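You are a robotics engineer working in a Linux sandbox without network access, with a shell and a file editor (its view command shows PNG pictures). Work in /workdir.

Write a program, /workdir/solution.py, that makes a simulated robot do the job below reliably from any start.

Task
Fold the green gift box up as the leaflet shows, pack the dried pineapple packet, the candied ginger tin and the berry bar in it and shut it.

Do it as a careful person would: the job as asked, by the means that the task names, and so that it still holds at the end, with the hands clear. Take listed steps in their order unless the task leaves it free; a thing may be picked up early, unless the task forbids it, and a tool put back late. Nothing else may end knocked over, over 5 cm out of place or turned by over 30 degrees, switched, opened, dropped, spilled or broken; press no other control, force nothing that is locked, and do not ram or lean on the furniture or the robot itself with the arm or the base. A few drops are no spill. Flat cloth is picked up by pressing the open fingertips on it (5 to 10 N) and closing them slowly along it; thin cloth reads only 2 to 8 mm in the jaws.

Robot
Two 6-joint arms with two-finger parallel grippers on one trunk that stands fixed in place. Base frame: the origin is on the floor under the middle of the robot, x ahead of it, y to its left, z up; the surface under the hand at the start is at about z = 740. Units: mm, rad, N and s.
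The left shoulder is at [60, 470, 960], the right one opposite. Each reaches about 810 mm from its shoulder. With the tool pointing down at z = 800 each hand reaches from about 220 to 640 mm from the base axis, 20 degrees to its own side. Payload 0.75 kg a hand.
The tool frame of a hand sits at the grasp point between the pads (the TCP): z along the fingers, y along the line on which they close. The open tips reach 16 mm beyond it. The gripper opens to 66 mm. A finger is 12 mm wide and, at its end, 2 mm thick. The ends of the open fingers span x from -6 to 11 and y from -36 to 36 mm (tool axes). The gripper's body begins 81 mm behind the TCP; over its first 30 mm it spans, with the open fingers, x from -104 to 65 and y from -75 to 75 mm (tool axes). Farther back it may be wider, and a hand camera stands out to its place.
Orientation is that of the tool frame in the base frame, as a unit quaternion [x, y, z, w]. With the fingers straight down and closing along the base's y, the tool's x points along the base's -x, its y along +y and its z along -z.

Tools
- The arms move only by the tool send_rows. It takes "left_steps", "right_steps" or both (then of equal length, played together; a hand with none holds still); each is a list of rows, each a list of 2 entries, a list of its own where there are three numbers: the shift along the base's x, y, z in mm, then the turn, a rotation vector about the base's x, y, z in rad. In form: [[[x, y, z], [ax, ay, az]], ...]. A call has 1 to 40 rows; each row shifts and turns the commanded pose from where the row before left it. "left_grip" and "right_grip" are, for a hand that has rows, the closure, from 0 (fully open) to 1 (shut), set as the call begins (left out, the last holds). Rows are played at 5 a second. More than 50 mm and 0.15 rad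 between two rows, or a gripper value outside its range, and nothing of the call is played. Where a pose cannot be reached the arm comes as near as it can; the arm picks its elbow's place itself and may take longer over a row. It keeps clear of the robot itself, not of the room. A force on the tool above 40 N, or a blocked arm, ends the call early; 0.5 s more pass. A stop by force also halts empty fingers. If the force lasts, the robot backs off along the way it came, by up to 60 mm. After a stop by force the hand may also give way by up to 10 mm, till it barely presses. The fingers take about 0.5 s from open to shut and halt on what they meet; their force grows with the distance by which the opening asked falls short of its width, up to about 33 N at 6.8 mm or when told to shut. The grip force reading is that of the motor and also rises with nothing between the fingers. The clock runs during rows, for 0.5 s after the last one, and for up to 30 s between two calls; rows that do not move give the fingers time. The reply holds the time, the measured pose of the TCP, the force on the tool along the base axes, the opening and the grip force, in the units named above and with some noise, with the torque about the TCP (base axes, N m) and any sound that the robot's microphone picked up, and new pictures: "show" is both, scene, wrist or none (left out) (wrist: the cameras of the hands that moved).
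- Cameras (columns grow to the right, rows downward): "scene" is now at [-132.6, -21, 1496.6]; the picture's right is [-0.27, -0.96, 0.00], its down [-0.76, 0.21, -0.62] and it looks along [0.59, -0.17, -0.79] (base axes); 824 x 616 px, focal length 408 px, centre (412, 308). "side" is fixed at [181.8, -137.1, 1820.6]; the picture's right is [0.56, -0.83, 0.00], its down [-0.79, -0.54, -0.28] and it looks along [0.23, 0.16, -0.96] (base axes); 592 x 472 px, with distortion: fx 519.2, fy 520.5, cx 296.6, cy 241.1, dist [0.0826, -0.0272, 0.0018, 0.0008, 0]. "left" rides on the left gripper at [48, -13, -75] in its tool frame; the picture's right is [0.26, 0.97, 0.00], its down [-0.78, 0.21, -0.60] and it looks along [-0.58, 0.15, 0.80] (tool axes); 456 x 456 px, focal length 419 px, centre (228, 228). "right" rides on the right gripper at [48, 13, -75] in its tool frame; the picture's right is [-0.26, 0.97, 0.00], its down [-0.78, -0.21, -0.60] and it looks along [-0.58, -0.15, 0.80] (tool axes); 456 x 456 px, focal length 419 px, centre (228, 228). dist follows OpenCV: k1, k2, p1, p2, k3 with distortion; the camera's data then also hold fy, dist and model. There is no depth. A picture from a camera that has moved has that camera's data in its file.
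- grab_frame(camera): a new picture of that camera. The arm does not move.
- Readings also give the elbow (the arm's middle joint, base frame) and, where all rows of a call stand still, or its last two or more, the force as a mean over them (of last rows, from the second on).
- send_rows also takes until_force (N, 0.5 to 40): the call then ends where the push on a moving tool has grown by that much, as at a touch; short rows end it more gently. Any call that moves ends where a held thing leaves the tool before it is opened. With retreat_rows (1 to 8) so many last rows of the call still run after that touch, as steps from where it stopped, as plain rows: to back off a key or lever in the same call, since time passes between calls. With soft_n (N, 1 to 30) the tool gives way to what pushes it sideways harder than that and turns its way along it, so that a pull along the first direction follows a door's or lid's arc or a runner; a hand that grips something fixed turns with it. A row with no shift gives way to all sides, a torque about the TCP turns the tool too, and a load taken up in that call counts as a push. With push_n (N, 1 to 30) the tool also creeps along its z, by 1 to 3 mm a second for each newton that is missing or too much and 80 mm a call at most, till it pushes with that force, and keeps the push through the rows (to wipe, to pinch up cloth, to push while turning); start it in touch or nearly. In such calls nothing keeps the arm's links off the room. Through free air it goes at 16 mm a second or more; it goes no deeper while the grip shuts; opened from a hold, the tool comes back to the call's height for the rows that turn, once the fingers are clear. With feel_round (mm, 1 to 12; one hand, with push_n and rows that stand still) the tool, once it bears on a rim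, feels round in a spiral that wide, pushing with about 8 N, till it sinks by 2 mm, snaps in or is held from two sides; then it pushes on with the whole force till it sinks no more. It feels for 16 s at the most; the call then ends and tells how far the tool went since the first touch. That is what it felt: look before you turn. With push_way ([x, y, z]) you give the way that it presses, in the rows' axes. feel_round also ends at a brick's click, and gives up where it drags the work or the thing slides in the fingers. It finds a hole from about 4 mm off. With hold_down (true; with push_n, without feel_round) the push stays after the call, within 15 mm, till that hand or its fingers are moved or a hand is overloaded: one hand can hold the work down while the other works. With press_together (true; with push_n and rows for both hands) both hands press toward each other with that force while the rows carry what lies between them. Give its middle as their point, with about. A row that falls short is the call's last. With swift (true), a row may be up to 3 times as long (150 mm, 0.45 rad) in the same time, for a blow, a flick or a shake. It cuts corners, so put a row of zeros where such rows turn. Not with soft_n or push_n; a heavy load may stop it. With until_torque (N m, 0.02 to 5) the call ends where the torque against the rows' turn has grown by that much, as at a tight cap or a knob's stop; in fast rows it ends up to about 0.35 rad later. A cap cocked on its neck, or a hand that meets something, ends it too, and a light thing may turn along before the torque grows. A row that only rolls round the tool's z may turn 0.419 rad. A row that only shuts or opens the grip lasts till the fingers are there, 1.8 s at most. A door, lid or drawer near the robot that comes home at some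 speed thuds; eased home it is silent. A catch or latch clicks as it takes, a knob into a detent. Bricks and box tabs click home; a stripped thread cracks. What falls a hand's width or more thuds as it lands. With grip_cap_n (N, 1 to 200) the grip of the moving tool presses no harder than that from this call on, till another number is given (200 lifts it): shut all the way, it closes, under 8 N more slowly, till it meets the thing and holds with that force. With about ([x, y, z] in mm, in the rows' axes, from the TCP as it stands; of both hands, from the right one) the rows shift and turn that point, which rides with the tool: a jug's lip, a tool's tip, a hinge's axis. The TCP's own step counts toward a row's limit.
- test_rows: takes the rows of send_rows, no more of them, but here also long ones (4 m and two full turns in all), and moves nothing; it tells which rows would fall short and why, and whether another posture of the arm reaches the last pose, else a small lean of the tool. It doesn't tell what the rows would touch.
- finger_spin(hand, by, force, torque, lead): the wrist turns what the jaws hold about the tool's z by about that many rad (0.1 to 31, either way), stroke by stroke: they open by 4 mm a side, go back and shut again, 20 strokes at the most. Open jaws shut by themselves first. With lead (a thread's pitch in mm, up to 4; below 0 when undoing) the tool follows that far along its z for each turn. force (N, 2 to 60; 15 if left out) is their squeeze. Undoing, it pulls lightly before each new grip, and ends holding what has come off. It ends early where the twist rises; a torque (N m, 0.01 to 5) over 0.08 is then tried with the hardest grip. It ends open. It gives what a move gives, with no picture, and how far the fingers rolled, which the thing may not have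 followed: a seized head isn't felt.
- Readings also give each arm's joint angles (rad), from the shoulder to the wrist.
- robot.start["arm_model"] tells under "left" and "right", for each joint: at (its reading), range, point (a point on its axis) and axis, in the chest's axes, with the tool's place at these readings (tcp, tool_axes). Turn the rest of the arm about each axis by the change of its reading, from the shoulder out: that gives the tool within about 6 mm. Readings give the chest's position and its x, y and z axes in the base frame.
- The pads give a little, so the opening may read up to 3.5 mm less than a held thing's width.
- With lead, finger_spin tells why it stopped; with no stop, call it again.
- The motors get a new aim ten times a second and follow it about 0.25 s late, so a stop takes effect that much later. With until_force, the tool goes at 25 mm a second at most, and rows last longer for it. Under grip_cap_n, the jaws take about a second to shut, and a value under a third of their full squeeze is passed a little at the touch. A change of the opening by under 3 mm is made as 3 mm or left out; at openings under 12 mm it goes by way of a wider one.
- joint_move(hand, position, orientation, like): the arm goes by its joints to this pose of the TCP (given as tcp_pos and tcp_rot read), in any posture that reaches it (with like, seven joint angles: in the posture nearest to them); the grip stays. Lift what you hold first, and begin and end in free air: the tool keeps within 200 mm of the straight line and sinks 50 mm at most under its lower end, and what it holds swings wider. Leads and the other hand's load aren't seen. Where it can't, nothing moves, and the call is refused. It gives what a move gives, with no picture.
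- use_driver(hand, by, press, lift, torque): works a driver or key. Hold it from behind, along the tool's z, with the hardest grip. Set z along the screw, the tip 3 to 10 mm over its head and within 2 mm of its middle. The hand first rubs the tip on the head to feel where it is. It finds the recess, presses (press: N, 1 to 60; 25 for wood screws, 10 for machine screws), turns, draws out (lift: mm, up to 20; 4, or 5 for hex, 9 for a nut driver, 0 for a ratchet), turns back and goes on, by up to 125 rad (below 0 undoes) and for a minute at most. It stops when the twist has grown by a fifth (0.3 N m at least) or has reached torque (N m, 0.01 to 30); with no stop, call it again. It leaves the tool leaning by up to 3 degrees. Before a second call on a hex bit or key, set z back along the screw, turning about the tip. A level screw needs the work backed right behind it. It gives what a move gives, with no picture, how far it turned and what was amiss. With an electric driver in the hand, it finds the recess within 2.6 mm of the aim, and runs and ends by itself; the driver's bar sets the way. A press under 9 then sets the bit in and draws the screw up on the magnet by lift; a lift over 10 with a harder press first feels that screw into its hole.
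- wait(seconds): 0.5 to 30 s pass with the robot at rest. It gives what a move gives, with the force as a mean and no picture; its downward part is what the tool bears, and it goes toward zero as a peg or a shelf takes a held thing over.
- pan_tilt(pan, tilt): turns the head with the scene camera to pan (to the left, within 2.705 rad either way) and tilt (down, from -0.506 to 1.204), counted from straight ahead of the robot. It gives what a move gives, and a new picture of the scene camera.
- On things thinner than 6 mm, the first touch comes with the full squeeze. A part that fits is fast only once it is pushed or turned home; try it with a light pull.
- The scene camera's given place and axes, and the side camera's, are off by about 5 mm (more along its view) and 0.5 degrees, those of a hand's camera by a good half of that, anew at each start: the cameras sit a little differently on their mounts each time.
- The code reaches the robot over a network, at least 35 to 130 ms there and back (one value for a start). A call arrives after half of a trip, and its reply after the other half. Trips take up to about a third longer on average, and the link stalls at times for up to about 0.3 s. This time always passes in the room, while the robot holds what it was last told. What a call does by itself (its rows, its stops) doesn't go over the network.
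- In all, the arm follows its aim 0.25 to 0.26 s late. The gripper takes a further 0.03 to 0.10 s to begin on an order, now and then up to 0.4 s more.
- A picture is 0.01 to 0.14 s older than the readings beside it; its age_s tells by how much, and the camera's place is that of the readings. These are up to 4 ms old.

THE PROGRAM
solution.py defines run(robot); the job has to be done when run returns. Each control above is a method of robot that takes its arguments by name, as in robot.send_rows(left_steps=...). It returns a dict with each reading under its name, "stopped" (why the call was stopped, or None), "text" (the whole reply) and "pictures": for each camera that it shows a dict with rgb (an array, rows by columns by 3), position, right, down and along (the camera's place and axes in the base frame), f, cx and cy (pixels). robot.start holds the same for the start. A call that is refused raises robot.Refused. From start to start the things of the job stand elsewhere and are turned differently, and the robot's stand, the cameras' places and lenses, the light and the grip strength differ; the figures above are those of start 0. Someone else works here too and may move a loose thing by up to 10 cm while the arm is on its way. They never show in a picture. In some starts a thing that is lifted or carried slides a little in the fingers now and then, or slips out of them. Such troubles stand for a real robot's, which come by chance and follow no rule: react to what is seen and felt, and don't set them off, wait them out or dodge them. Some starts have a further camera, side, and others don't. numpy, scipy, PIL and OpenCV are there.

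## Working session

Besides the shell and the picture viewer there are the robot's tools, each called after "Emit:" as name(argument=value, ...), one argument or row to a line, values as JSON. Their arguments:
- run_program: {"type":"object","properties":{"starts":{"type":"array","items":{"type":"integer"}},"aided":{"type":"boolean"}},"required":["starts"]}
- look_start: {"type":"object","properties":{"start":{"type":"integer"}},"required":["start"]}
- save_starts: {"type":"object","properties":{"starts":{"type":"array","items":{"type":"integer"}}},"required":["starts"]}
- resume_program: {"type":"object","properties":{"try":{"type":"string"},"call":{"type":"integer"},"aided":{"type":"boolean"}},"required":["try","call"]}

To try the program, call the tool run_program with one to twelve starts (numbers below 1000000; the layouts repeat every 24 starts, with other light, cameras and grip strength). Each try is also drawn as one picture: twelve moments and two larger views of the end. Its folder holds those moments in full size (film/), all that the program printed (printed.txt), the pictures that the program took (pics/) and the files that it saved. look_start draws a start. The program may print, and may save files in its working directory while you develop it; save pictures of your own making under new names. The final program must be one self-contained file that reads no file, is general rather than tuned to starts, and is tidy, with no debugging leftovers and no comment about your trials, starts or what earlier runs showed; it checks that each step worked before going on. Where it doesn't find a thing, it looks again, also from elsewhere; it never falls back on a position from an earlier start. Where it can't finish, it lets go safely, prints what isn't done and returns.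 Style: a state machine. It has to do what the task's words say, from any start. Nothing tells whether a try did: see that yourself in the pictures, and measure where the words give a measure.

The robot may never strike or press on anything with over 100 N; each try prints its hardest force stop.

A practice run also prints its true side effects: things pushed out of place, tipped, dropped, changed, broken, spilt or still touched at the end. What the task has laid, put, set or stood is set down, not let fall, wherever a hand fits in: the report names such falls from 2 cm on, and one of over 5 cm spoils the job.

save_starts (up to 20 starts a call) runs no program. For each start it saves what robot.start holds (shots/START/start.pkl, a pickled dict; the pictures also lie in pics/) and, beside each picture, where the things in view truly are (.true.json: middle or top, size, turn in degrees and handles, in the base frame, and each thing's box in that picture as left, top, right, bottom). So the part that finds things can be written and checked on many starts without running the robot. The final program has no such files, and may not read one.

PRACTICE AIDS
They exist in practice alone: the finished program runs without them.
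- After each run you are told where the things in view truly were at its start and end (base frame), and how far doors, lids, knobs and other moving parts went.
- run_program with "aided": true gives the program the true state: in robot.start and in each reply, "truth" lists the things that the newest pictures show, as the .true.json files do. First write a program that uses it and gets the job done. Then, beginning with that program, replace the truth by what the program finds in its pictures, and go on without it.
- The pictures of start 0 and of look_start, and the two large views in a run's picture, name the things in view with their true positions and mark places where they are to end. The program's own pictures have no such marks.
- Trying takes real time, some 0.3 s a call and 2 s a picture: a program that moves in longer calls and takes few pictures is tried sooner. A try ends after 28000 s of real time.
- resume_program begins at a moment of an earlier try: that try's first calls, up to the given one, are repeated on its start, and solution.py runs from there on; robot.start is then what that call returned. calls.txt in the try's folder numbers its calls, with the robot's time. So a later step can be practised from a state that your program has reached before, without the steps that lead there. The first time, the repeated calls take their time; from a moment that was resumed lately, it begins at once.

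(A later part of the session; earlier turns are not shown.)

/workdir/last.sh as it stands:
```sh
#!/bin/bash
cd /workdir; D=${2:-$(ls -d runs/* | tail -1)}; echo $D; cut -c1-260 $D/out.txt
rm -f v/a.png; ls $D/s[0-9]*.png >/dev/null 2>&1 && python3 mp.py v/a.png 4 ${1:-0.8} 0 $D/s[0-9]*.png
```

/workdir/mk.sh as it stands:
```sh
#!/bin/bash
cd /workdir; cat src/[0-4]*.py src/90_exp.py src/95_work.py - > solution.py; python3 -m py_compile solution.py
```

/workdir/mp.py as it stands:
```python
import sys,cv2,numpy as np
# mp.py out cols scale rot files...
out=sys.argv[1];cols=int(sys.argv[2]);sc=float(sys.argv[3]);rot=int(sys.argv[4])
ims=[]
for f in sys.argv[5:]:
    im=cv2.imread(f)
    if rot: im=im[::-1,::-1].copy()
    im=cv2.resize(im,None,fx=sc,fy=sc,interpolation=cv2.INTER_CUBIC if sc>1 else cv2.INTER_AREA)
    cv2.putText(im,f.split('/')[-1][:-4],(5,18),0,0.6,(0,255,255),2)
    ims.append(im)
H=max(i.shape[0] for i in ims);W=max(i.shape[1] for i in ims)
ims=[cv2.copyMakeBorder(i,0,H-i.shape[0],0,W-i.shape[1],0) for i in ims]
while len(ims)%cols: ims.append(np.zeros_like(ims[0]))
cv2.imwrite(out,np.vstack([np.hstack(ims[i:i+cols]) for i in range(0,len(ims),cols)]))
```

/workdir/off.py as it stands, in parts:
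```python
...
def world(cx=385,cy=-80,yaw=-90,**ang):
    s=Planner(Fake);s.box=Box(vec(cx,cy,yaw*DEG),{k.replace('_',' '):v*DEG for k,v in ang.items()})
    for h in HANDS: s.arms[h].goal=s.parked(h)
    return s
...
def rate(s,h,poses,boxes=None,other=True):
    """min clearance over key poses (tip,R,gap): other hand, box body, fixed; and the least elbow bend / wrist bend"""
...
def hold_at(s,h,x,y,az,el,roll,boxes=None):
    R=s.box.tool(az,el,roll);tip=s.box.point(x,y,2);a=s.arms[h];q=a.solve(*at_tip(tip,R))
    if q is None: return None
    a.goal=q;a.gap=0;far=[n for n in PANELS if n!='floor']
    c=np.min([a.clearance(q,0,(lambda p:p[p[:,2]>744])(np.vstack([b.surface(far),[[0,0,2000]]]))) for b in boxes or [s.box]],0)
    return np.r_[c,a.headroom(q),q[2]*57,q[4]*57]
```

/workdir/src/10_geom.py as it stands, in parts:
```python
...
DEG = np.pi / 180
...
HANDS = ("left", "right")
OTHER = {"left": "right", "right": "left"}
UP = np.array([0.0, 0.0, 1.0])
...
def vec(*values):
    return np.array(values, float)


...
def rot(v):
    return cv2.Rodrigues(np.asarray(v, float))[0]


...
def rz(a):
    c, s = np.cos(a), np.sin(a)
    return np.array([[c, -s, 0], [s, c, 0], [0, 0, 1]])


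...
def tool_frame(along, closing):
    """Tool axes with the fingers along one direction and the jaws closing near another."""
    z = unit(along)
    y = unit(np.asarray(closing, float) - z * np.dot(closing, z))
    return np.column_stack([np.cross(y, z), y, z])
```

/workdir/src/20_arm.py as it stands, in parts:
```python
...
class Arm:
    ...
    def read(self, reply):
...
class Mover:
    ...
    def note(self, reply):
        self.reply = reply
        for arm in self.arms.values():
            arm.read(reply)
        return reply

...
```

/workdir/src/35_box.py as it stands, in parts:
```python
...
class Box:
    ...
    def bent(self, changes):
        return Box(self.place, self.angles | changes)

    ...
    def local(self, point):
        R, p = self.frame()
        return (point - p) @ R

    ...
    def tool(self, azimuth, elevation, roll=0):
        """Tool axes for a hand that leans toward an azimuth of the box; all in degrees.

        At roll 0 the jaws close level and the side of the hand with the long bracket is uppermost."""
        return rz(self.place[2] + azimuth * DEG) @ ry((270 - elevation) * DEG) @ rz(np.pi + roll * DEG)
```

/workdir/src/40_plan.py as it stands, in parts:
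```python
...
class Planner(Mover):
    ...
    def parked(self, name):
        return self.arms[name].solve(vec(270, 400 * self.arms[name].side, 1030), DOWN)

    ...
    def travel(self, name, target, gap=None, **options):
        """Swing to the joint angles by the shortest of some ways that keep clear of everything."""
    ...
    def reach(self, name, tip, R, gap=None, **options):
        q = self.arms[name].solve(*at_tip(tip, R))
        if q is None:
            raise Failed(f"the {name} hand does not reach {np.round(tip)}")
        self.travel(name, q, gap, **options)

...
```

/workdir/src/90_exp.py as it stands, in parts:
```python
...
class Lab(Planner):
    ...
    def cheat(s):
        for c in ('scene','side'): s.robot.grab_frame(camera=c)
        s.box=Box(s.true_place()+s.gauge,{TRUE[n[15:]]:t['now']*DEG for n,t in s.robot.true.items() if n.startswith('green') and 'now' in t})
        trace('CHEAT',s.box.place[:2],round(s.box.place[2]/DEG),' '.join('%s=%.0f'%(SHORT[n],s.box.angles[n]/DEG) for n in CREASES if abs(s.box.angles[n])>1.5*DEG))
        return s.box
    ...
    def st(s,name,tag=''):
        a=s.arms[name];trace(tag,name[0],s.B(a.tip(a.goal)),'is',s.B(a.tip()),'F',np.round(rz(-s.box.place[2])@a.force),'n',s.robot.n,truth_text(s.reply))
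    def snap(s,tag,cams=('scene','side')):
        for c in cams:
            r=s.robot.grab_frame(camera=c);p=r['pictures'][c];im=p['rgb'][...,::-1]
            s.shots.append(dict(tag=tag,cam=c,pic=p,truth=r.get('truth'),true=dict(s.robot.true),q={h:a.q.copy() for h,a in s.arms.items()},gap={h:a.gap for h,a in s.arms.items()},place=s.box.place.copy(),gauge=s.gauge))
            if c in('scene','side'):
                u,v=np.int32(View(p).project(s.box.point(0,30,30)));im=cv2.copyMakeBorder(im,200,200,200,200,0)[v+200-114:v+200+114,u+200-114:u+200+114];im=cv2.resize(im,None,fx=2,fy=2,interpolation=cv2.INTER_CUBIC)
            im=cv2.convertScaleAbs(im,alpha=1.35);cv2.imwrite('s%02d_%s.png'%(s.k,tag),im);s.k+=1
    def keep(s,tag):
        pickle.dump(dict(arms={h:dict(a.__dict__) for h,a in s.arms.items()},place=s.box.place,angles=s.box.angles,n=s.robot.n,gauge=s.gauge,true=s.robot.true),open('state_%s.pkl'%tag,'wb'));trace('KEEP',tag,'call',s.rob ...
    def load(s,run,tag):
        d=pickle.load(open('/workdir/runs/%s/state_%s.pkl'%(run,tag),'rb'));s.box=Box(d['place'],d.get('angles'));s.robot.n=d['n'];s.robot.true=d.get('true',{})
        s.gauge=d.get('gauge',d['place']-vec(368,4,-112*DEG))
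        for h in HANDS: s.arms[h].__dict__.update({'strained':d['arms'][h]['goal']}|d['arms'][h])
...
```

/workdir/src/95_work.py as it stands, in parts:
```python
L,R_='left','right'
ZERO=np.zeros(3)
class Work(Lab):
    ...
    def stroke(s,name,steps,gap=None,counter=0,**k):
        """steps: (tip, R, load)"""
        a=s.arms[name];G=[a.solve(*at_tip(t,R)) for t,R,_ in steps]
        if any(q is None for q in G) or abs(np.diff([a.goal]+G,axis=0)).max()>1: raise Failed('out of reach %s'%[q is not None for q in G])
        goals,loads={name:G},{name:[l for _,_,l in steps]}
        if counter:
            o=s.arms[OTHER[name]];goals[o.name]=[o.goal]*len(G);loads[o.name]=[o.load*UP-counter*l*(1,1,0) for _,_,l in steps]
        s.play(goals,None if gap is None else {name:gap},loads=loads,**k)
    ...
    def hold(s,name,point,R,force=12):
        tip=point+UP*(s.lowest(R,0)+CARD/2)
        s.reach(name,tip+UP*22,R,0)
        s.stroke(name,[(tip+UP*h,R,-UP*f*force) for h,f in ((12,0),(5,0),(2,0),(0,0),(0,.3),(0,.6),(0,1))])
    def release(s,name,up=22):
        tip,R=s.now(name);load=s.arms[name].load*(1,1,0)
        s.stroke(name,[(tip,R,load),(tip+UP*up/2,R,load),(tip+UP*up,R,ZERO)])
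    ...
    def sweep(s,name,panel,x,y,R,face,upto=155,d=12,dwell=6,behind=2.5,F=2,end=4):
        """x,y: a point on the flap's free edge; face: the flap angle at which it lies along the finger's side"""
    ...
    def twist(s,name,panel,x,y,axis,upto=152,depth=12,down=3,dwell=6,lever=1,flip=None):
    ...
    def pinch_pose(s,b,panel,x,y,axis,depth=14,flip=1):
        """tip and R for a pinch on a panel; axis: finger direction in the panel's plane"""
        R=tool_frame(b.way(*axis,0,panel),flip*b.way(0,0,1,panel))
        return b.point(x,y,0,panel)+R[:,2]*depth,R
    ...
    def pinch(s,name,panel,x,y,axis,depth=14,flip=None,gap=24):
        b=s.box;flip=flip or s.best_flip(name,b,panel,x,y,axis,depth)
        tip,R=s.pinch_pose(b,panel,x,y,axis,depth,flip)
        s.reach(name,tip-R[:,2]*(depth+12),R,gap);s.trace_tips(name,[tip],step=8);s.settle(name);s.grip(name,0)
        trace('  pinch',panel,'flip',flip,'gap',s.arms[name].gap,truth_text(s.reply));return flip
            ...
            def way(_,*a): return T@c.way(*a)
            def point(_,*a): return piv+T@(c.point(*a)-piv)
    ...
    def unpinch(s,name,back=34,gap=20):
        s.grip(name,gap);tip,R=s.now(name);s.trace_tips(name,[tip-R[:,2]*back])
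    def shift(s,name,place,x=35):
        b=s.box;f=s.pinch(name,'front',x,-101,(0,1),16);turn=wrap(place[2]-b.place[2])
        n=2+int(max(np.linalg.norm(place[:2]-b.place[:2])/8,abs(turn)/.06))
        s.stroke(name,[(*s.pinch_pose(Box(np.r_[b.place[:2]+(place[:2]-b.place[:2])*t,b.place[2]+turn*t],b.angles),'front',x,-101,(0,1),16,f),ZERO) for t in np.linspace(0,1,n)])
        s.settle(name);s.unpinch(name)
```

```bash
cd /workdir; cat src/30_flat.py; for r in 034 044 047; do echo "#### $r"; sed -n '/^def exp/,$p' runs/${r}_start12/solution.py; done; echo; sed -n '/def scoop/,/def sweep/p' runs/034_start12/solution.py | head -40
```

```text
# ---------------------------------------------------------------- the flat blank

CARD = 1.5
# Right half of the blank's outline. Box frame: origin under the middle of the floor, y toward the lid.
HALF_OUTLINE = np.array([
    (0, -90.2), (3.9, -91.1), (5.9, -92), (9.3, -95.4), (11.2, -101), (83.5, -101), (84.8, -99.5), (105.4, -98),
    (130.3, -83.6), (130.2, -57.4), (125.1, -52), (135.4, -51.9), (136.7, -48.9), (189, -45.8), (189, 45.8),
    (136.7, 48.9), (135.4, 51.9), (125.1, 52), (130.2, 57.4), (130.2, 83.5), (105.4, 97.9), (84.8, 99.5),
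    (77.1, 101.8), (90.6, 107.1), (100.6, 115.8), (111.2, 130.4), (119.2, 145.2), (119.2, 181.2), (78.5, 195.5),
    (77.1, 199.9), (73.4, 201.1), (73.2, 224.3), (71.4, 231.8), (66.9, 238.4), (60.6, 242.9), (52.9, 245), (0, 245)])
OUTLINE = np.vstack([HALF_OUTLINE, (HALF_OUTLINE * (-1, 1))[-2:0:-1]])


def along_polygon(corners, step):
    """Evenly spread points on a counter-clockwise polygon, and the outward normals there."""
    points, normals = [], []
    for a, b in zip(corners, np.roll(corners, -1, axis=0)):
        n = max(1, int(np.linalg.norm(b - a) / step))
        points.append(a + np.outer((np.arange(n) + 0.5) / n, b - a))
        normals.append(np.tile(unit((b[1] - a[1], a[0] - b[0])), (n, 1)))
    return np.vstack(points), np.vstack(normals)


RIM, RIM_NORMALS = along_polygon(OUTLINE, 0.5)
RIM_TREE = cKDTree(RIM)


class View:
    """A picture with the pose of the camera that took it."""

    def __init__(self, picture, pose=None):
        self.picture = picture
        self.at, self.axes = pose or picture_pose(picture)
        self.f, self.centre = picture["f"], vec(picture["cx"], picture["cy"]) - 0.5
        self.image = cv2.GaussianBlur(picture["rgb"].astype(np.float32), (0, 0), 0.8)
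        red, green = self.image[..., 0], self.image[..., 1]
        self.greenness = (green - red) / (green + red + 20)

    def project(self, points):
        local = (np.asarray(points, float) - self.at) @ self.axes
        return local[..., :2] / np.maximum(local[..., 2:], 1) * self.f + self.centre

    def rays(self, pixels):
        return np.column_stack([(pixels - self.centre) / self.f, np.ones(len(pixels))])

    def on_level(self, pixels, z, pose=None):
        """Where the pixels' rays meet the level z, and their depths there."""
        at, axes = pose or (self.at, self.axes)
        rays = self.rays(pixels) @ axes.T
        depth = (z - at[2]) / np.minimum(rays[:, 2], -1e-3)
        return at[:2] + rays[:, :2] * depth[:, None], depth

    def from_above(self, image, corner, size, scale, z):
        """The image on the level z, as a map whose rows run along y and whose columns run along x."""
        x, y = np.meshgrid(corner[0] + scale * np.arange(size[0]), corner[1] + scale * np.arange(size[1]))
        pixels = self.project(np.dstack([x, y, np.full(x.shape, z)])).astype(np.float32)
        return cv2.remap(image, pixels[..., 0], pixels[..., 1], cv2.INTER_LINEAR)

    def card_mask(self):
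        mask = (self.greenness > 0.08) & (self.image[..., 1] > 1.12 * self.image[..., 2])
        return cv2.morphologyEx(mask.astype(np.uint8), cv2.MORPH_OPEN, np.ones((3, 3)))

    def wood_mask(self):
        mask = (self.greenness < -0.04) & (self.image[..., 0] > 1.3 * self.image[..., 2]) & (self.image[..., 0] > 55)
        return cv2.morphologyEx(mask.astype(np.uint8), cv2.MORPH_OPEN, np.ones((3, 3)))

    def card_border(self):
        """Sub-pixel points where green card meets the wooden table."""
        contours = [c[:, 0] for c in cv2.findContours(self.card_mask(), cv2.RETR_EXTERNAL, cv2.CHAIN_APPROX_NONE)[0]
                    if len(c) > 60]
        if not contours:
            return np.zeros((0, 2))
        u, v = np.vstack(contours).T
        height, width = self.greenness.shape
        keep = cv2.dilate(self.wood_mask(), np.ones((9, 9)))[v, u] > 0
        keep &= (u > 3) & (v > 3) & (u < width - 4) & (v < height - 4)
        u, v = u[keep], v[keep]
        normals = -np.column_stack([cv2.Sobel(self.greenness, -1, 1, 0, ksize=5)[v, u],
                                    cv2.Sobel(self.greenness, -1, 0, 1, ksize=5)[v, u]])
        normals /= np.linalg.norm(normals, axis=1, keepdims=True) + 1e-9
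        pixels, shifts = np.column_stack([u, v]), np.arange(-4, 4.01, 0.25)
        profile = sample(self.image[..., 1] - self.image[..., 0], pixels[:, None] + normals[:, None] * shifts[:, None])
        profile, good = profile - (profile[:, :1] + profile[:, -1:]) / 2, (profile[:, 0] > 5) & (profile[:, -1] < -5)
        k, i = np.argmax(profile < 0, axis=1).clip(1), np.arange(len(pixels))
        shift = shifts[k - 1] + 0.25 * profile[i, k - 1] / (profile[i, k - 1] - profile[i, k] + 1e-9)
        return (pixels + normals * shift.clip(-4, 4)[:, None])[good]


def sample(image, pixels):
    return map_coordinates(image, [pixels[..., 1], pixels[..., 0]], order=1, mode="nearest")


def to_local(points, place):
    """Table points in the frame that a place (x, y, yaw) sets."""
    return (points - place[:2]) @ rz(place[2])[:2, :2]


def to_table(points, place):
    return np.asarray(points) @ rz(place[2])[:2, :2].T + place[:2]


def fit_outline(seen, start, prior, scales):
    """Match border points to the blank's outline. seen(x) gives them in the box frame, with their pixel weights."""
    x = np.array(start, float)
    for scale in scales:
        near = RIM_TREE.query(seen(x)[0])[1]

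        def misses(y):
            points, weight = seen(y)
            return np.r_[((points - RIM[near]) * RIM_NORMALS[near]).sum(1) * weight, prior(y) * min(scale, 1)]

        x = least_squares(misses, x, loss="cauchy", f_scale=scale, max_nfev=6, x_scale="jac").x
    points, weight = seen(x)
    return x, RIM_TREE.query(points)[0] * weight


def find_blank(view):
    """Place (x, y, yaw) of the flat blank in a scene picture, or None."""
    corner, size, scale = vec(0, -750), (200, 310), 4.0
    card, wood = (view.from_above(mask.astype(np.float32), corner, size, scale, TABLE)
                  for mask in (view.card_mask(), view.wood_mask()))
    evidence, best = cv2.copyMakeBorder(card - wood, 70, 70, 70, 70, cv2.BORDER_CONSTANT), (0, None)
    for yaw in np.arange(0, 360, 3) * DEG:
        shape = np.zeros((141, 141), np.float32)
        cv2.fillPoly(shape, [np.int32(np.round(to_table(OUTLINE, vec(0, 0, yaw)) / scale + 70))], 1)
        _, score, _, where = cv2.minMaxLoc(cv2.matchTemplate(evidence, shape / shape.sum(), cv2.TM_CCORR))
        if score > best[0]:
            best = score, np.r_[corner + scale * np.array(where), yaw]
    if best[0] < 0.55:
        return None
    points, depth = view.on_level(view.card_border(), TABLE + CARD)
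    near = RIM_TREE.query(to_local(points, best[1]))[0] < 20
    if near.sum() < 150:
        return None
    place, misses = fit_outline(lambda x: (to_local(points[near], x), view.f / depth[near]), best[1],
                                lambda x: x[:0], (4, 3, 2, 1, 1))
    return np.r_[place[:2], wrap(place[2])] if np.mean(misses < 2.5) > 0.7 else None


def shifted(pose, x):
    """A camera pose moved by x[:3] and turned by x[3:]."""
    return pose[0] + x[:3], rot(x[3:]) @ pose[1]


def locate_camera(view, border, place, size):
    """True camera pose from the blank's border, and the border points that agree with it."""
    def seen(x):
        points, depth = view.on_level(border, TABLE + CARD, shifted((view.at, view.axes), x))
        return to_local(points, place), view.f / depth.clip(100)

    x, misses = fit_outline(seen, np.zeros(6), lambda x: x / size, (50, 30, 20, 15, 10, 7, 5, 3, 2, 1, 1))
    return shifted((view.at, view.axes), x), misses < 1.5


def finger_edges(arm, image, gap):
    """Points on the fingers' silhouettes in a brightness image: for each, its finger, its edge and its pixel."""
    f, centre = image["f"], vec(image["cx"], image["cy"]) - 0.5
    at, axes = arm.camera_in_tool()
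    found = []
    for side in (-1, 1):
        local = (finger_corners(gap, side) - at) @ axes
        pixels = local[:, :2] / local[:, 2:] * f + centre
        hull = ConvexHull(pixels).vertices
        for a, b in zip(hull, np.roll(hull, -1)):
            length = np.linalg.norm(pixels[b] - pixels[a])
            if min(a, b) > 3 or length < 20:
                continue
            way = (pixels[b] - pixels[a]) / length
            normal = vec(way[1], -way[0])
            along = np.arange(7, length - 7, 2.0) if max(a, b) < 4 else np.arange(12, 130, 4.0)
            line = pixels[a] + np.outer(along, way) if a < 4 else pixels[b] - np.outer(along, way)
            line = line[(line.min(1) > 12) & (line.max(1) < 2 * centre[0] - 12)]
            found.append((side, a, b, line, normal))
    return found


def finger_points(arm, views, gap):
    """Silhouette points of the open fingers, from pictures with changing backgrounds."""
    brightness = np.mean([view.image[..., 1] for view in views], axis=0)
    change = cv2.GaussianBlur(np.log(brightness + 10), (0, 0), 0.5)
    found = []
    edges = finger_edges(arm, views[0].picture, gap)
    for side in (-1, 1):
        own = [edge for edge in edges if edge[0] == side]
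        line = np.vstack([edge[3] for edge in own])
        normal = np.vstack([np.tile(edge[4], (len(edge[3]), 1)) for edge in own])
        grid = np.mgrid[-30:31, -30:31].reshape(2, -1).T[:, None]
        step = sample(change, line + 3 * normal + grid) - sample(change, line - 3 * normal + grid)
        offset = grid[np.argmax(np.minimum(step, 0.5).mean(1))]
        shifts = np.arange(-6, 6.01, 0.25)
        for _, a, b, line, normal in own:
            slope = np.gradient(sample(brightness, (line + offset)[:, None] + np.outer(shifts, normal)), axis=1)
            weight = np.maximum(slope - 0.5 * slope.max(1, keepdims=True), 0) + 1e-9
            found.append((side, a, b, line + offset + np.outer(weight @ shifts / weight.sum(1), normal)))
    return found


def finger_misses(arm, error, points, view, gap):
    at, axes = arm.camera_in_tool(error)
    misses = []
    for side, a, b, pixels in points:
        local = (finger_corners(gap, side)[[a, b]] - at) @ axes
        ends = local[:, :2] / local[:, 2:] * view.f + view.centre
        way = unit(ends[1] - ends[0])
        misses.append((pixels - ends[0]) @ vec(way[1], -way[0]))
    return np.concatenate(misses)


def calibrate(arm, pictures, place):
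    """Fit an arm's errors to pictures of the flat blank and of its own fingers. Tells whether they agree."""
    views = [View(picture, arm.camera(picture)) for picture in pictures]
    fingers = finger_points(arm, views, arm.gap)
    shots = []
    for view in views:
        border = view.card_border()
        border = border[::max(1, len(border) // 250)]
        if len(border) < 80:
            continue
        pose, good = locate_camera(view, border, place, np.r_[[12] * 3, [4 * DEG] * 3])
        if good.mean() > 0.7:
            border = border[good][::2]
            near = RIM_TREE.query(to_local(view.on_level(border, TABLE + CARD, pose)[0], place))[1]
            shots.append((view, border, near))
    if len(shots) < 5:
        return False

    def misses(x):
        error, out = x * arm.ERROR_SIZE, []
        for view, border, near in shots:
            points, depth = view.on_level(border, TABLE + CARD, arm.camera(view.picture, error))
            out.append(((to_local(points, place) - RIM[near]) * RIM_NORMALS[near]).sum(1) * view.f / depth)
        return np.r_[np.concatenate(out), finger_misses(arm, error, fingers, views[0], arm.gap), x]

    x = least_squares(misses, arm.error / arm.ERROR_SIZE, loss="soft_l1", f_scale=3, max_nfev=12).x
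    fit = least_squares(misses, x, loss="cauchy", max_nfev=12)
    arm.error = fit.x * arm.ERROR_SIZE
    trace("calib", arm.name, len(shots), np.median(abs(fit.fun)), np.mean(abs(fit.fun) < 1.5), np.median(abs(finger_misses(arm, arm.error, fingers, views[0], arm.gap))), fit.x)
    return np.mean(abs(fit.fun) < 1.5) > 0.85

#### 034
def exp(s):
    s.load('031_start12','B');s.release(L);b=s.cheat()
    s.hold(L,b.point(-45,150),b.tool(-150,50,-90),14);s.st(L,'hold')
    s.scoop(R_,'right wing',119.2,160,b.tool(0,75,90),P=8)
    b=s.cheat();s.keep('wing');s.snap('wing')
#### 044
def exp(s):
    s.load('035_start12','pinched');b=s.box;f=1
    P=lambda c:s.pinch_pose(c,'right wing',110,132,(-1,0),14,f)
    s.release(L);s.hold(L,b.point(-20,-80),b.tool(-150,60,-90),10);s.st(L,'hold')
    s.stroke(R_,[(*P(s.tilted(b,t,lid=-t*.7)),1.5*UP) for t in range(4,57,4)]);s.note(s.robot.wait(seconds=3));s.st(R_,'up')
    s.release(L,12);tip,R=s.now(L);s.trace_tips(L,[tip+b.way(-20,-60,50)]);s.st(R_,'free')
    s.stroke(R_,[(*P(s.tilted(b,t,lid=-t*.7,back=(52-t)*.4)),ZERO) for t in range(52,-1,-4)]);s.st(R_,'down')
    b=s.cheat();s.hold(L,b.point(-20,-5),b.tool(-170,55,-90),14);s.st(L,'hold');s.keep('lifted')
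    def z(part,F,lid):
        steps=[]
        for t in part:
            c=b.bent({'back':t*DEG,'lid':(lid(t)-t)*DEG});steps.append((*P(c),F*c.way(0,0,1,'back')))
        s.stroke(R_,steps);s.st(R_,t)
    z(range(25,166,10),3,lambda t:min(t*.2,15));s.note(s.robot.wait(seconds=25));s.st(R_,'dwell')
    z((140,125,110,100,95),0,lambda t:20)
    s.grip(R_,24);tip,R=s.now(R_);s.trace_tips(R_,[tip-R[:,2]*35]);b=s.cheat()
    s.release(L);s.hold(L,b.point(-45,18),b.tool(-160,54,-90),10);s.st(L,'hold');s.keep('back');t0=b.angles['front']/DEG
    if t0<15: return
    Rr=b.tool(-75,58,0)
    s.reach(R_,b.point(45,-110,5),Rr,0)
    s.sweep(R_,'front',45,-88,Rr,np.r_[np.arange(t0-5,150,10),155],dwell=25,back=(140,120,100,85,70))
    s.trace_tips(R_,[s.now(R_)[0]+b.way(0,-15,30)]);b=s.cheat();s.note(s.robot.wait(seconds=20));s.st(R_);s.keep('front');s.snap('a')
#### 047
def exp(s):
    s.load('044_start12','back');b=s.box
    s.release(L);s.hold(L,b.point(-30,22),b.tool(-178,62,-90),10)
    s.sweep(R_,'front',45,-101,b.tool(-90,65,0),97)
    b=s.cheat();s.release(L);s.travel(L,s.parked(L))
    s.shift(R_,vec(395,-45,-90*DEG));b=s.cheat()
    for h,g in ((R_,1),(L,-1)):
        o=OTHER[h];s.travel(h,s.parked(h));s.hold(o,b.point(-g*160,0),b.tool(-90-g*75,70,-90*g),10)
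        s.twist(h,h+' back ear',118*g,90,(-.17*g,-1),down=1);b=s.cheat()
        s.twist(h,h+' front ear',118*g,-90,(-.17*g,1),down=1);b=s.cheat();s.release(o)
    for h in HANDS: s.travel(h,s.parked(h))
    b=s.cheat();s.keep('ears');s.snap('b')

    def scoop(s,name,panel,x,y,R,P=10,upto=90,gap=30,before=3):
        a=s.arms[name];b=s.box;out=PANELS[panel][2];inward=-b.way(*out,0,panel)
        side=R[:,1]*np.sign(R[:,1]@inward)*gap/2;edge=b.point(x,y,0,panel)
        tip=np.r_[(edge-inward*before+side)[:2],TABLE+s.lowest(R,gap)]
        def say(t): trace('  ',t,'finger',s.B(a.tip()-side),'F',np.round(rz(-b.place[2])@a.force),truth_text(s.reply))
        s.reach(name,tip+UP*22,R,gap);s.trace_tips(name,[tip+UP*3]);s.settle(name);say('above')
        s.stroke(name,[(tip,R,-UP*f) for f in (0,2,4)],rest=1);say('down')
        tip[2]=a.tip()[2];tip=tip+inward*before
        steps=[(tip,R,-(4+3*t)*UP+inward*P*t) for t in np.linspace(0,1,5)]+[(tip,R,-f*UP+inward*P) for f in (5,3,1.5)]
        off=tip-edge
        for t in [0,3,7,12,18]+list(range(26,upto+1,8)):
            c=b.bent({panel:t*DEG});steps.append((c.point(x,y,0,panel)+off,R,inward*np.interp(t,(12,30,60),(P,5,2))+min(t/10,1)*2.5*c.way(0,0,1,panel)))
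        s.stroke(name,steps);say('lift');s.st(OTHER[name],'     hold')
        s.stroke(name,[(steps[-1][0]+UP*5,R,ZERO),(steps[-1][0]+UP*20-inward*15,R,ZERO)]);say('off')
    def sweep(s,name,panel,x,y,R,angles,dwell=4,behind=3,F=2.5):
```

View /workdir/start0/pics/000_scene.png

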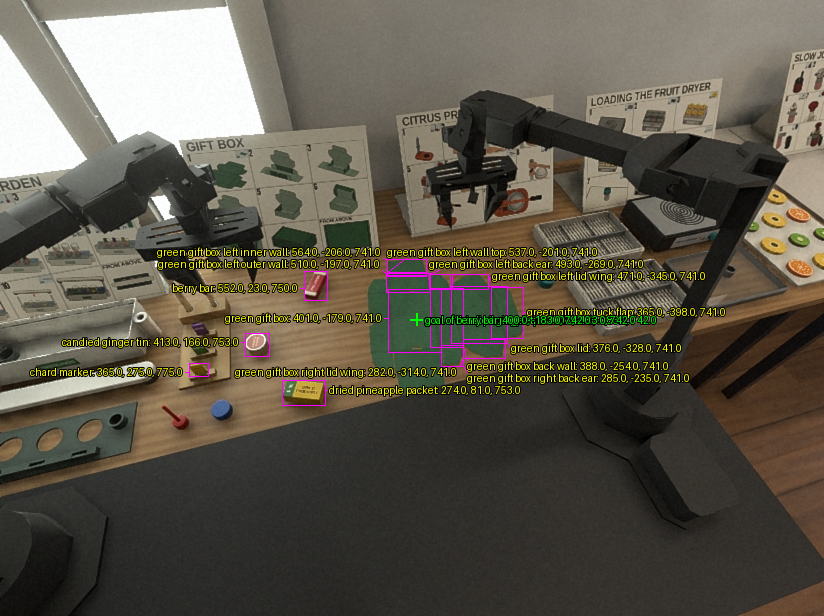

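```bash
cd /workdir; ./mk.sh <<'E'
def exp(s):
    s.load('044_start12','back');b=s.box
    s.release(L);s.hold(L,b.point(-30,22),b.tool(-178,62,-90),10)
    s.sweep(R_,'front',45,-101,b.tool(-90,65,0),97)
    b=s.cheat();s.release(L);s.travel(L,s.parked(L))
    s.shift(R_,vec(378,-40,-90*DEG));b=s.cheat()
    for h,g in ((R_,1),(L,-1)):
        o=OTHER[h];s.travel(h,s.parked(h));s.hold(o,b.point(-g*160,0),b.tool(-90-g*75,70,-90*g),10)
        s.twist(h,h+' back ear',118*g,90,(-.17*g,-1),down=1);b=s.cheat()
        s.twist(h,h+' front ear',118*g,-90,(-.17*g,1),down=1);b=s.cheat();s.release(o)
    for h in HANDS: s.travel(h,s.parked(h))
    b=s.cheat();s.keep('ears');s.snap('b')
E
```

```text
(no output)
```

Emit:
resume_program(
  try="044_start12",
  call=101,
  aided=true,
)

```text
start 12: the program ran to its end; ended at 472 s after 98 calls; force stops 0; side effects: none; picture: runs/048_start12/film.png
truly, at the start (base frame, mm): green gift box middle [368.0, 4.0, 741.0], turned -112.0 degrees; dried pineapple packet middle [271.0, 241.0, 753.0], turned 171.0 degrees; green gift box inside top [371.0, 3.0, 742.0], turned -112.0 degrees; candied ginger tin middle [461.0, 250.0, 753.0], turned 5.0 degrees; berry bar middle [565.0, 259.0, 750.0], turned 122.0 degrees; lamp post middle [531.0, 348.0, 835.0], turned -90.0 degrees; lamp post middle [531.0, 402.0, 835.0], turned -90.0 degrees; green gift box right outer wall middle [326.0, -99.0, 741.0], turned to -0.0 degrees (shut 90.0, open 0.0); kale marker middle [415.0, 375.0, 775.0], turned -90.0 degrees; basil marker middle [465.0, 375.0, 775.0], turned -90.0 degrees; green gift box right wall top middle [316.0, -124.0, 741.0], turned to -0.0 degrees (shut 90.0, open 0.0); green gift box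 back wall middle [438.0, -24.0, 741.0], turned to -0.0 degrees (shut 90.0, open 0.0); green gift box right back ear middle [398.0, -121.0, 741.0], turned to 0.0 degrees (shut 90.0, open 0.0); green gift box front wall middle [297.0, 32.0, 741.0], turned to 0.0 degrees (shut 90.0, open 0.0); green gift box right front ear middle [259.0, -66.0, 741.0], turned to -0.0 degrees (shut 90.0, open 0.0); chard marker middle [365.0, 375.0, 775.0], turned -90.0 degrees
truly, at the end (base frame, mm): green gift box middle [374.0, -50.0, 741.0], turned -89.0 degrees; dried pineapple packet middle [271.0, 241.0, 753.0], turned 171.0 degrees; green gift box inside top [378.0, -49.0, 742.0], turned -89.0 degrees; candied ginger tin middle [461.0, 250.0, 753.0], turned 5.0 degrees; berry bar middle [565.0, 259.0, 750.0], turned 122.0 degrees; level float middle [275.0, 415.0, 781.0], turned -90.0 degrees; chard marker middle [365.0, 375.0, 775.0], turned -90.0 degrees; filler cap middle [280.0, 340.0, 749.0], turned -90.0 degrees; kale marker middle [415.0, 375.0, 775.0], turned -90.0 degrees; vent cap middle [420.0, -425.0, 750.0], turned -90.0 degrees; basil marker middle [465.0, 375.0, 775.0], turned -90.0 degrees; lamp post middle [531.0, 402.0, 835.0], turned -90.0 degrees; drying tray middle [322.0, -590.0, 756.0], turned -90.0 degrees; lamp post middle [531.0, 348.0, 835.0], turned -90.0 degrees; parts holder middle [450.0, 375.0, 758.0], turned -90.0 degrees; green gift box right inner wall middle [376.0, -214.0, 741.0], turned to 0.5 degrees (shut 90.0, open 0.0)
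truly, parts that move: green gift box right outer wall turns from 90 (shut) to 0 (open) degrees: -0 at the start, -1 to 0.9 on the way, -0 at the end; green gift box right wall top turns from 90 (shut) to 0 (open) degrees: -0 at the start, -0.5 to 0.8 on the way, -0.5 at the end; green gift box back wall turns from 90 (shut) to 0 (open) degrees: -0 at the start, -0 to 90.8 on the way, 80.9 at the end; green gift box right back ear turns from 90 (shut) to 0 (open) degrees: 0 at the start, -13.2 to 152.9 on the way, 90 at the end; green gift box front wall turns from 90 (shut) to 0 (open) degrees: 0 at the start, 0 to 148.7 on the way, 87.6 at the end; green gift box right front ear turns from 90 (shut) to 0 (open) degrees: -0 at the start, -26.9 to 151.9 on the way, 89.4 at the end; green gift box left outer wall turns from 90 (shut) to 0 (open) degrees: 0 at the start, -2 to 0.9 on the way, 0.6 at the end; green gift box left back ear turns from 90 (shut) to 0 (open) degrees: -10.8 at the start, -10.8 to 152.5 on the way, 89.8 at the end
```

```bash
cd /workdir; ./last.sh
```

```text
runs/048_start12
   NEAR 105 right {'fixed': 7}
  holder clear [23.59 11.14]
   NEAR 106 right {'fixed': 12}
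  swept r [ 45.  -16.9  19.2] is [ 39.8 -19.7  22.7] F [ 1. -5.  9.] n 106 B=80 F=147 Lid=-79 lBE=-11 lFE=-16 rBE=-12 rFE=-16 ~383,-99,741/-90/0
  dwelt r [ 45.  -16.9  19.2] is [ 39.6 -18.8  21.4] F [-1. -3.  4.] n 107 B=80 F=149 Lid=-79 lBE=-11 lFE=-27 rBE=-12 rFE=-27 ~383,-99,741/-90/0
CHEAT [388.77 -88.79] -90 F=87 B=80 Lid=-79 lFE=-11 lBE=-11 rFE=-11 rBE=-12 rW=64
  pinch front flip -1 gap 1.6 B=80 F=88 Lid=-79 lBE=-11 lFE=-11 rBE=-12 rFE=-11 rW=64 ~384,-99,741/-90/0
CHEAT [377.77 -38.79] -89 F=87 B=79 Lid=-79 lFE=-11 lBE=-11 rFE=-11 rBE=-12 rW=64
  pinch right back ear flip 1 gap 0.8 B=78 lBE=-11 lFE=-11 lO=-2 rBE=-13 rW=64 ~372,-49,742/-90/0
  twisted r [53.9 35.1 28.3] is [55.5 35.7 28.4] F [ 6. -5.  7.] n 140 B=91 Lid=-83 lBE=-11 lFE=-11 rBE=153 rW=64 ~372,-49,741/-90/0
  back r [80.6 17.7 28.3] is [80.5 19.1 28.7] F [-0.  1. -1.] n 142 B=91 lBE=-11 lFE=-11 rBE=94 rFE=-11 rW=64 ~372,-49,741/-89/0
CHEAT [377.77 -38.79] -89 F=87 B=81 Lid=-83 lFE=-11 lBE=-11 rFE=-11 rBE=90 rW=64
  pinch right front ear flip 1 gap 0.8 F=88 lBE=-11 lFE=-11 rBE=90 rFE=-10 ~372,-49,741/-89/0
  twisted r [ 53.9 -35.1  28.3] is [ 53.2 -34.5  28. ] F [-4.  2. -1.] n 153 B=81 F=90 lBE=-11 lFE=-11 rBE=90 rFE=152 ~372,-49,741/-89/0
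  back r [ 80.6 -17.7  28.3] is [ 79.7 -16.2  28.2] F [-1.  1. -1.] n 155 F=90 lBE=-11 lFE=-11 rBE=90 rFE=95 ~373,-48,741/-89/0
CHEAT [378.77 -37.79] -89 F=87 B=81 Lid=-83 lFE=-11 lBE=-11 rFE=90 rBE=90 rW=64
  pinch left back ear flip -1 gap 0.8 B=80 lBE=-11 rBE=90 rFE=90 ~372,-49,741/-89/0
  twisted l [-53.9  35.1  28.3] is [-52.6  34.2  29.1] F [-6. -4.  2.] n 171 B=91 Lid=-84 lBE=152 rBE=90 rFE=90 ~372,-49,741/-89/0
  back l [-80.6  17.7  28.3] is [-79.2  17.1  29.4] F [-1. -1. -3.] n 173 B=90 lBE=95 lFE=-11 rBE=90 rFE=89 ~373,-49,741/-89/0
CHEAT [378.77 -38.79] -89 F=87 B=81 Lid=-84 lFE=-11 lBE=90 rFE=89 rBE=90 rW=64
  pinch left front ear flip -1 gap 0.8 F=88 lBE=90 lFE=-11 rBE=90 rFE=89 ~373,-49,741/-89/0
  twisted l [-53.9 -35.1  28.3] is [-54.2 -35.1  28.6] F [-7. -5.  2.] n 186 B=81 F=91 lBE=90 lFE=152 rBE=90 rFE=89 ~373,-49,741/-89/0
  back l [-80.6 -17.7  28.3] is [-80.  -16.7  28.6] F [ 1. -0. -1.] n 188 F=90 lBE=90 lFE=95 rBE=90 rFE=89 ~374,-50,741/-89/0
CHEAT [379.77 -39.79] -89 F=88 B=81 Lid=-84 lFE=89 lBE=90 rFE=89 rBE=90 rW=64
CHEAT [379.77 -39.79] -89 F=88 B=81 Lid=-84 lFE=89 lBE=90 rFE=89 rBE=90 rW=64
KEEP ears call 197
```

View /workdir/v/a.png

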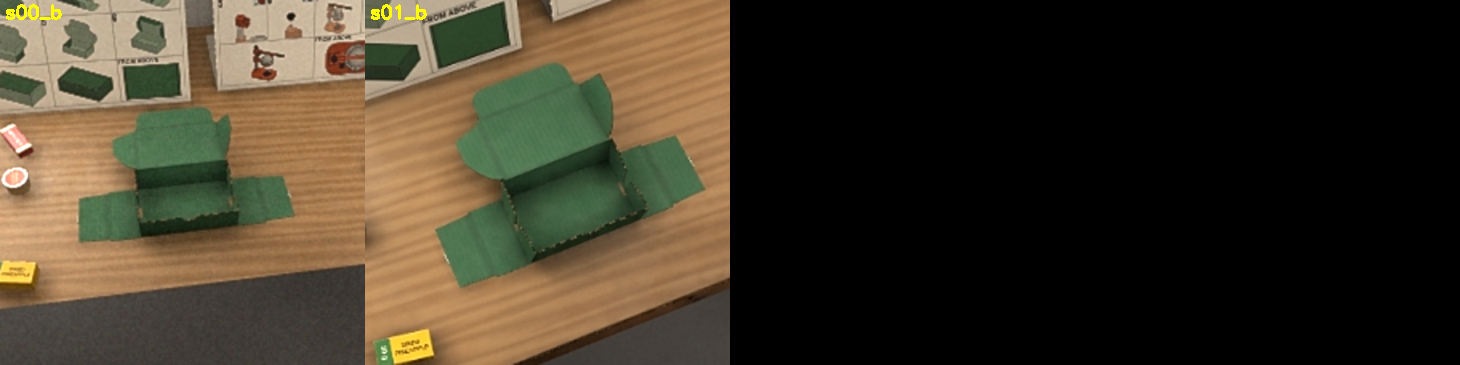

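```bash
cd /workdir; cat > t2.py <<'E'
exec(open('off.py').read())
def side_path(b,h,g,a0=20,gap=32):
    """poses (tip,R) for rolling one side"""
    out=[];boxes=[]
    def put_(x,z,lam,box):
        R=b.tool(90-90*g,90-lam,90*g);y=R[:,1]*np.sign(R[:,1]@b.way(g,0))
        out.append((b.point(g*x,0,z)+y*gap/2,R,gap));boxes.append(box)
    for a in np.linspace(a0,90,6):
        put_(85.2+104*np.cos(a*DEG)+2,104*np.sin(a*DEG)-np.interp(a,(20,90),(12,27)),np.interp(a,(20,90),(32,25)),b.bent({h+' outer':a*DEG}))
    for phi in (30,60,90,120,150):
        c=b.bent({h+' outer':90*DEG,h+' top':phi/2*DEG,h+' inner':phi/2*DEG})
        p=b.local(c.point(g*162,0,-1,h+' inner'))
        put_(abs(p[0]) if phi<=90 else 57,p[2] if phi<=90 else np.interp(phi,(90,150),(52,10)),np.interp(phi,(90,150),(25,0)),c)
    return out,boxes
for cx,cy in ((380,-40),(380,0),(400,-20)):
  s=world(cx,cy,front=88,back=81,lid=-84,right_wing=64,left_front_ear=90,left_back_ear=90,right_front_ear=90,right_back_ear=90);b=s.box
  for h,g in (('right',1),('left',-1)):
    o=OTHER[h]
    for roll in (90,-90):
      poses,boxes=side_path(b,h,g)
      if roll<0: poses=[(t,R@rz(np.pi),gp) for t,R,gp in poses]
      for x,el in ((40,65),(45,70)):
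        print(cx,cy,h,roll,x,el,hold_at(s,o,-g*x,0,90+90*g,el,0 ),rate(s,h,poses,boxes))
    # roll
    for x in (35,-35):
      for f in (1,-1):
        P=[]
        for t in (0,25,50):
            T=rot(b.way(0,g)*t*DEG);piv=b.point(g*85.2,0)
            R=tool_frame(b.way(g*np.tan(15*DEG),1,0,'front'),f*b.way(0,0,1,'front'));tip=b.point(g*x,-101,0,'front')+R[:,2]*18
            P.append((piv+T@(tip-piv),T@R,0))
        s.arms[o].goal=s.parked(o)
        print('  roll',h,x,f,rate(s,h,P))
E
python3 t2.py
```

```text
380 -40 right 90 40 65 [31.3   2.25 61.84 80.18 35.93] [ 0.   21.09 58.53 85.57 34.39]
380 -40 right 90 45 70 [36.25  3.56 70.   77.01 40.67] [ 0.   21.09 58.53 85.57 34.39]
380 -40 right -90 40 65 [31.3   2.25 61.84 80.18 35.93] None
380 -40 right -90 45 70 [36.25  3.56 70.   77.01 40.67] None
  roll right 35 1 [289.96  57.51  74.64  74.38  26.1 ]
  roll right 35 -1 [262.67  49.35  83.81  72.7   26.11]
  roll right -35 1 [249.08  64.12  83.66  46.82  29.38]
  roll right -35 -1 [243.49  67.12  83.81  43.77  29.68]
380 -40 left 90 40 65 [11.8   2.25 61.84 97.58 30.79] [ 0.   52.28 58.53 63.42 31.2 ]
380 -40 left 90 45 70 [14.6   3.56 70.   95.26 33.8 ] [ 0.   52.28 58.53 63.42 31.2 ]
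380 -40 left -90 40 65 [11.8   2.25 61.84 97.58 30.79] None
380 -40 left -90 45 70 [14.6   3.56 70.   95.26 33.8 ] None
  roll left 35 1 [240.91  49.35  83.81  37.14  24.3 ]
  roll left 35 -1 [244.86  57.51  74.64  40.88  24.06]
  roll left -35 1 None
  roll left -35 -1 None
380 0 right 90 40 65 [31.3   2.25 61.84 89.53 32.87] [ 0.   21.09 58.53 75.58 32.61]
380 0 right 90 45 70 [36.25  3.56 70.   86.84 36.77] [ 0.   21.09 58.53 75.58 32.61]
380 0 right -90 40 65 [31.3   2.25 61.84 89.53 32.87] None
380 0 right -90 45 70 [36.25  3.56 70.   86.84 36.77] None
  roll right 35 1 [266.49  57.51  74.64  60.55  24.69]
  roll right 35 -1 [251.26  49.35  83.81  58.38  24.8 ]
  roll right -35 1 None
  roll right -35 -1 None
380 0 left 90 40 65 [11.8   2.25 61.84 89.53 32.87] [ 0.   52.28 58.53 75.58 32.61]
380 0 left 90 45 70 [14.6   3.56 70.   86.84 36.77] [ 0.   52.28 58.53 75.58 32.61]
380 0 left -90 40 65 [11.8   2.25 61.84 89.53 32.87] None
380 0 left -90 45 70 [14.6   3.56 70.   86.84 36.77] None
  roll left 35 1 [251.26  49.35  83.81  58.38  24.8 ]
  roll left 35 -1 [266.49  57.51  74.64  60.55  24.69]
  roll left -35 1 None
  roll left -35 -1 None
400 -20 right 90 40 65 [31.3   2.25 61.84 80.73 36.89] [ 0.   21.09 58.53 76.32 35.22]
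400 -20 right 90 45 70 [36.25  3.56 70.   77.74 41.2 ] [ 0.   21.09 58.53 76.32 35.22]
400 -20 right -90 40 65 [31.3   2.25 61.84 80.73 36.89] None
400 -20 right -90 45 70 [36.25  3.56 70.   77.74 41.2 ] None
  roll right 35 1 [279.37  57.51  74.64  63.77  27.19]
  roll right 35 -1 [257.11  49.35  97.62  61.8   27.29]
  roll right -35 1 None
  roll right -35 -1 None
400 -20 left 90 40 65 [11.8   2.25 61.84 89.54 34.23] [ 0.   52.28 58.53 64.88 33.73]
400 -20 left 90 45 70 [14.6   3.56 70.   87.02 37.69] [ 0.   52.28 58.53 64.88 33.73]
400 -20 left -90 40 65 [11.8   2.25 61.84 89.54 34.23] None
400 -20 left -90 45 70 [14.6   3.56 70.   87.02 37.69] None
  roll left 35 1 [246.76  49.35  97.62  43.44  26.51]
  roll left 35 -1 [256.2   57.51  74.64  46.47  26.3 ]
  roll left -35 1 None
  roll left -35 -1 None
```

```bash
cd /workdir; cat >> src/95_work.py <<'E'
    def roll_onto(s,h,upto=50,depth=20,dwell=3):
        b=s.box;g=-s.arms[h].side;axis=(g*np.tan(15*DEG),1);piv=b.point(g*85.2,0)
        f=s.pinch(h,'front',g*35,-101,axis,depth);tip,R=s.pinch_pose(b,'front',g*35,-101,axis,depth,f)
        def at(t,load):
            T=rot(b.way(0,g)*t*DEG);return piv+T@(tip-piv),T@R,-UP*load
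        s.stroke(h,[at(t,2) for t in np.linspace(0,upto,10)]);s.st(h,'  rolled');s.note(s.robot.wait(seconds=dwell));s.snap('roll',('scene',))
        s.stroke(h,[at(t,1) for t in np.linspace(upto,0,10)]+[at(0,0)]);s.st(h,'  down');s.unpinch(h)
    def side_pose(s,h,x,z,lam,gap):
        b=s.box;g=-s.arms[h].side;R=b.tool(90-90*g,90-lam,90*g);y=R[:,1]*np.sign(R[:,1]@b.way(g,0))
        return b.point(g*x,0,z)+y*gap/2,R
    def side_over(s,h,gap=32):
        b=s.box;g=-s.arms[h].side;a0=b.angles[h+' outer']/DEG;P=lambda *a:s.side_pose(h,*a,gap);inward=b.way(-g,0)
        def A(a,off=0): return P(85.2+104*np.cos(a*DEG)+off,max(20,104*np.sin(a*DEG)-np.interp(a,(20,90),(12,27))),np.interp(a,(20,90),(32,25)))
        s.reach(h,*A(a0,8),gap)
        s.stroke(h,[(*A(a),inward*1.5) for a in np.linspace(a0,90,10)]);s.st(h,'  up');steps=[]
        for phi in range(15,91,15):
            c=b.bent({h+' outer':90*DEG,h+' top':phi/2*DEG,h+' inner':phi/2*DEG});p=b.local(c.point(g*162,0,-1,h+' inner'))
            steps.append((*P(abs(p[0]),p[2],25),3*c.way(0,0,1,h+' inner')))
        s.stroke(h,steps);s.st(h,'  over');s.snap('over',('side',))
        s.stroke(h,[(*P(np.interp(t,(0,1),(59,57)),52-42*t,25-13*t),-3*UP) for t in np.linspace(0,1,7)]);s.st(h,'  down');s.snap('down',('side',))
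E
./mk.sh <<'E'
def exp(s):
    s.load('048_start12','ears');b=s.box;h=R_;o=L;g=1
    s.roll_onto(h);b=s.cheat();s.snap('a',('side',))
    if b.angles[h+' outer']<10*DEG: return
    s.travel(h,s.parked(h));s.hold(o,b.point(-g*160,0),b.tool(-90-g*75,70,-90*g),10);s.keep('rolled')
    s.side_over(h);s.release(o,30);s.keep('over')
    s.stroke(h,[(*s.side_pose(h,57,9,0,32),ZERO)]);s.st(h,'  upright')
    for gap in (24,16,10,0):
        s.stroke(h,[(*s.side_pose(h,86-max(gap,7),9,0,max(gap,7)),ZERO)],gap,rest=2);s.st(h,'  gap %.1f'%s.arms[h].gap)
    s.snap('sq');s.unpinch(h,60,20);b=s.cheat();s.snap('open');s.keep('side')
E
```

```text
(no output)
```

Emit:
resume_program(
  try="048_start12",
  call=197,
  aided=true,
)

```text
start 12: the program ran to its end; ended at 535 s after 37 calls; force stops 0; side effects: giftbox is still touched; giftbox right side is still touched; giftbox right inner is still touched; giftbox left inner is still touched; picture: runs/049_start12/film.png
truly, at the start (base frame, mm): green gift box middle [368.0, 4.0, 741.0], turned -112.0 degrees; dried pineapple packet middle [271.0, 241.0, 753.0], turned 171.0 degrees; green gift box inside top [371.0, 3.0, 742.0], turned -112.0 degrees; candied ginger tin middle [461.0, 250.0, 753.0], turned 5.0 degrees; berry bar middle [565.0, 259.0, 750.0], turned 122.0 degrees; lamp post middle [531.0, 348.0, 835.0], turned -90.0 degrees; lamp post middle [531.0, 402.0, 835.0], turned -90.0 degrees; green gift box right outer wall middle [326.0, -99.0, 741.0], turned to -0.0 degrees (shut 90.0, open 0.0); kale marker middle [415.0, 375.0, 775.0], turned -90.0 degrees; basil marker middle [465.0, 375.0, 775.0], turned -90.0 degrees; green gift box right wall top middle [316.0, -124.0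, 741.0], turned to -0.0 degrees (shut 90.0, open 0.0); green gift box back wall middle [438.0, -24.0, 741.0], turned to -0.0 degrees (shut 90.0, open 0.0); green gift box right back ear middle [398.0, -121.0, 741.0], turned to 0.0 degrees (shut 90.0, open 0.0); green gift box front wall middle [297.0, 32.0, 741.0], turned to 0.0 degrees (shut 90.0, open 0.0); green gift box right front ear middle [259.0, -66.0, 741.0], turned to -0.0 degrees (shut 90.0, open 0.0); chard marker middle [365.0, 375.0, 775.0], turned -90.0 degrees
truly, at the end (base frame, mm): green gift box middle [379.0, -59.0, 813.0], turned -88.0 degrees; dried pineapple packet middle [271.0, 241.0, 753.0], turned 171.0 degrees; green gift box inside top [383.0, -59.0, 814.0], turned -88.0 degrees; candied ginger tin middle [461.0, 250.0, 753.0], turned 5.0 degrees; berry bar middle [565.0, 259.0, 750.0], turned 122.0 degrees; green gift box right inner wall middle [380.0, -133.0, 841.0], turned to 133.5 degrees (shut 90.0, open 0.0); green gift box left inner wall middle [376.0, 96.0, 782.0], turned to -5.2 degrees (shut 90.0, open 0.0); green gift box right wall top middle [379.0, -147.0, 858.0], turned to 15.9 degrees (shut 90.0, open 0.0); green gift box right front ear middle [349.0, -145.0, 830.0], turned to 89.8 degrees (shut 90.0, open 0.0); green gift box left wall top middle [376.0, 74.0, 797.0], turned to -6.1 degrees (shut 90.0, open 0.0); green gift box left outer wall middle [376.0, 50.0, 809.0], turned to -29.5 degrees (shut 90.0, open 0.0); green gift box back wall middle [433.0, -59.0, 840.0], turned to 80.0 degrees (shut 90.0, open 0.0); green gift box front wall middle [324.0, -62.0, 834.0], turned to 82.8 degrees (shut 90.0, open 0.0); green gift box left front ear middle [343.0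, 22.0, 844.0], turned to 88.8 degrees (shut 90.0, open 0.0); green gift box left back ear middle [408.0, 24.0, 848.0], turned to 89.3 degrees (shut 90.0, open 0.0); green gift box right lid wing middle [491.0, -146.0, 875.0], turned to 63.1 degrees (shut 90.0, open 0.0)
truly, parts that move: green gift box right outer wall turns from 90 (shut) to 0 (open) degrees: -0 at the start, -1 to 90.4 on the way, 90.4 at the end; green gift box right wall top turns from 90 (shut) to 0 (open) degrees: -0 at the start, -0.5 to 69.3 on the way, 15.9 at the end; green gift box back wall turns from 90 (shut) to 0 (open) degrees: -0 at the start, -0 to 90.8 on the way, 80 at the end; green gift box right back ear turns from 90 (shut) to 0 (open) degrees: 0 at the start, -13.2 to 152.9 on the way, 89.8 at the end; green gift box front wall turns from 90 (shut) to 0 (open) degrees: 0 at the start, 0 to 148.7 on the way, 82.8 at the end; green gift box right front ear turns from 90 (shut) to 0 (open) degrees: -0 at the start, -26.9 to 151.9 on the way, 89.8 at the end; green gift box left outer wall turns from 90 (shut) to 0 (open) degrees: 0 at the start, -29.5 to 0.9 on the way, -29.5 at the end; green gift box left back ear turns from 90 (shut) to 0 (open) degrees: -10.8 at the start, -10.8 to 152.5 on the way, 89.3 at the end
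```

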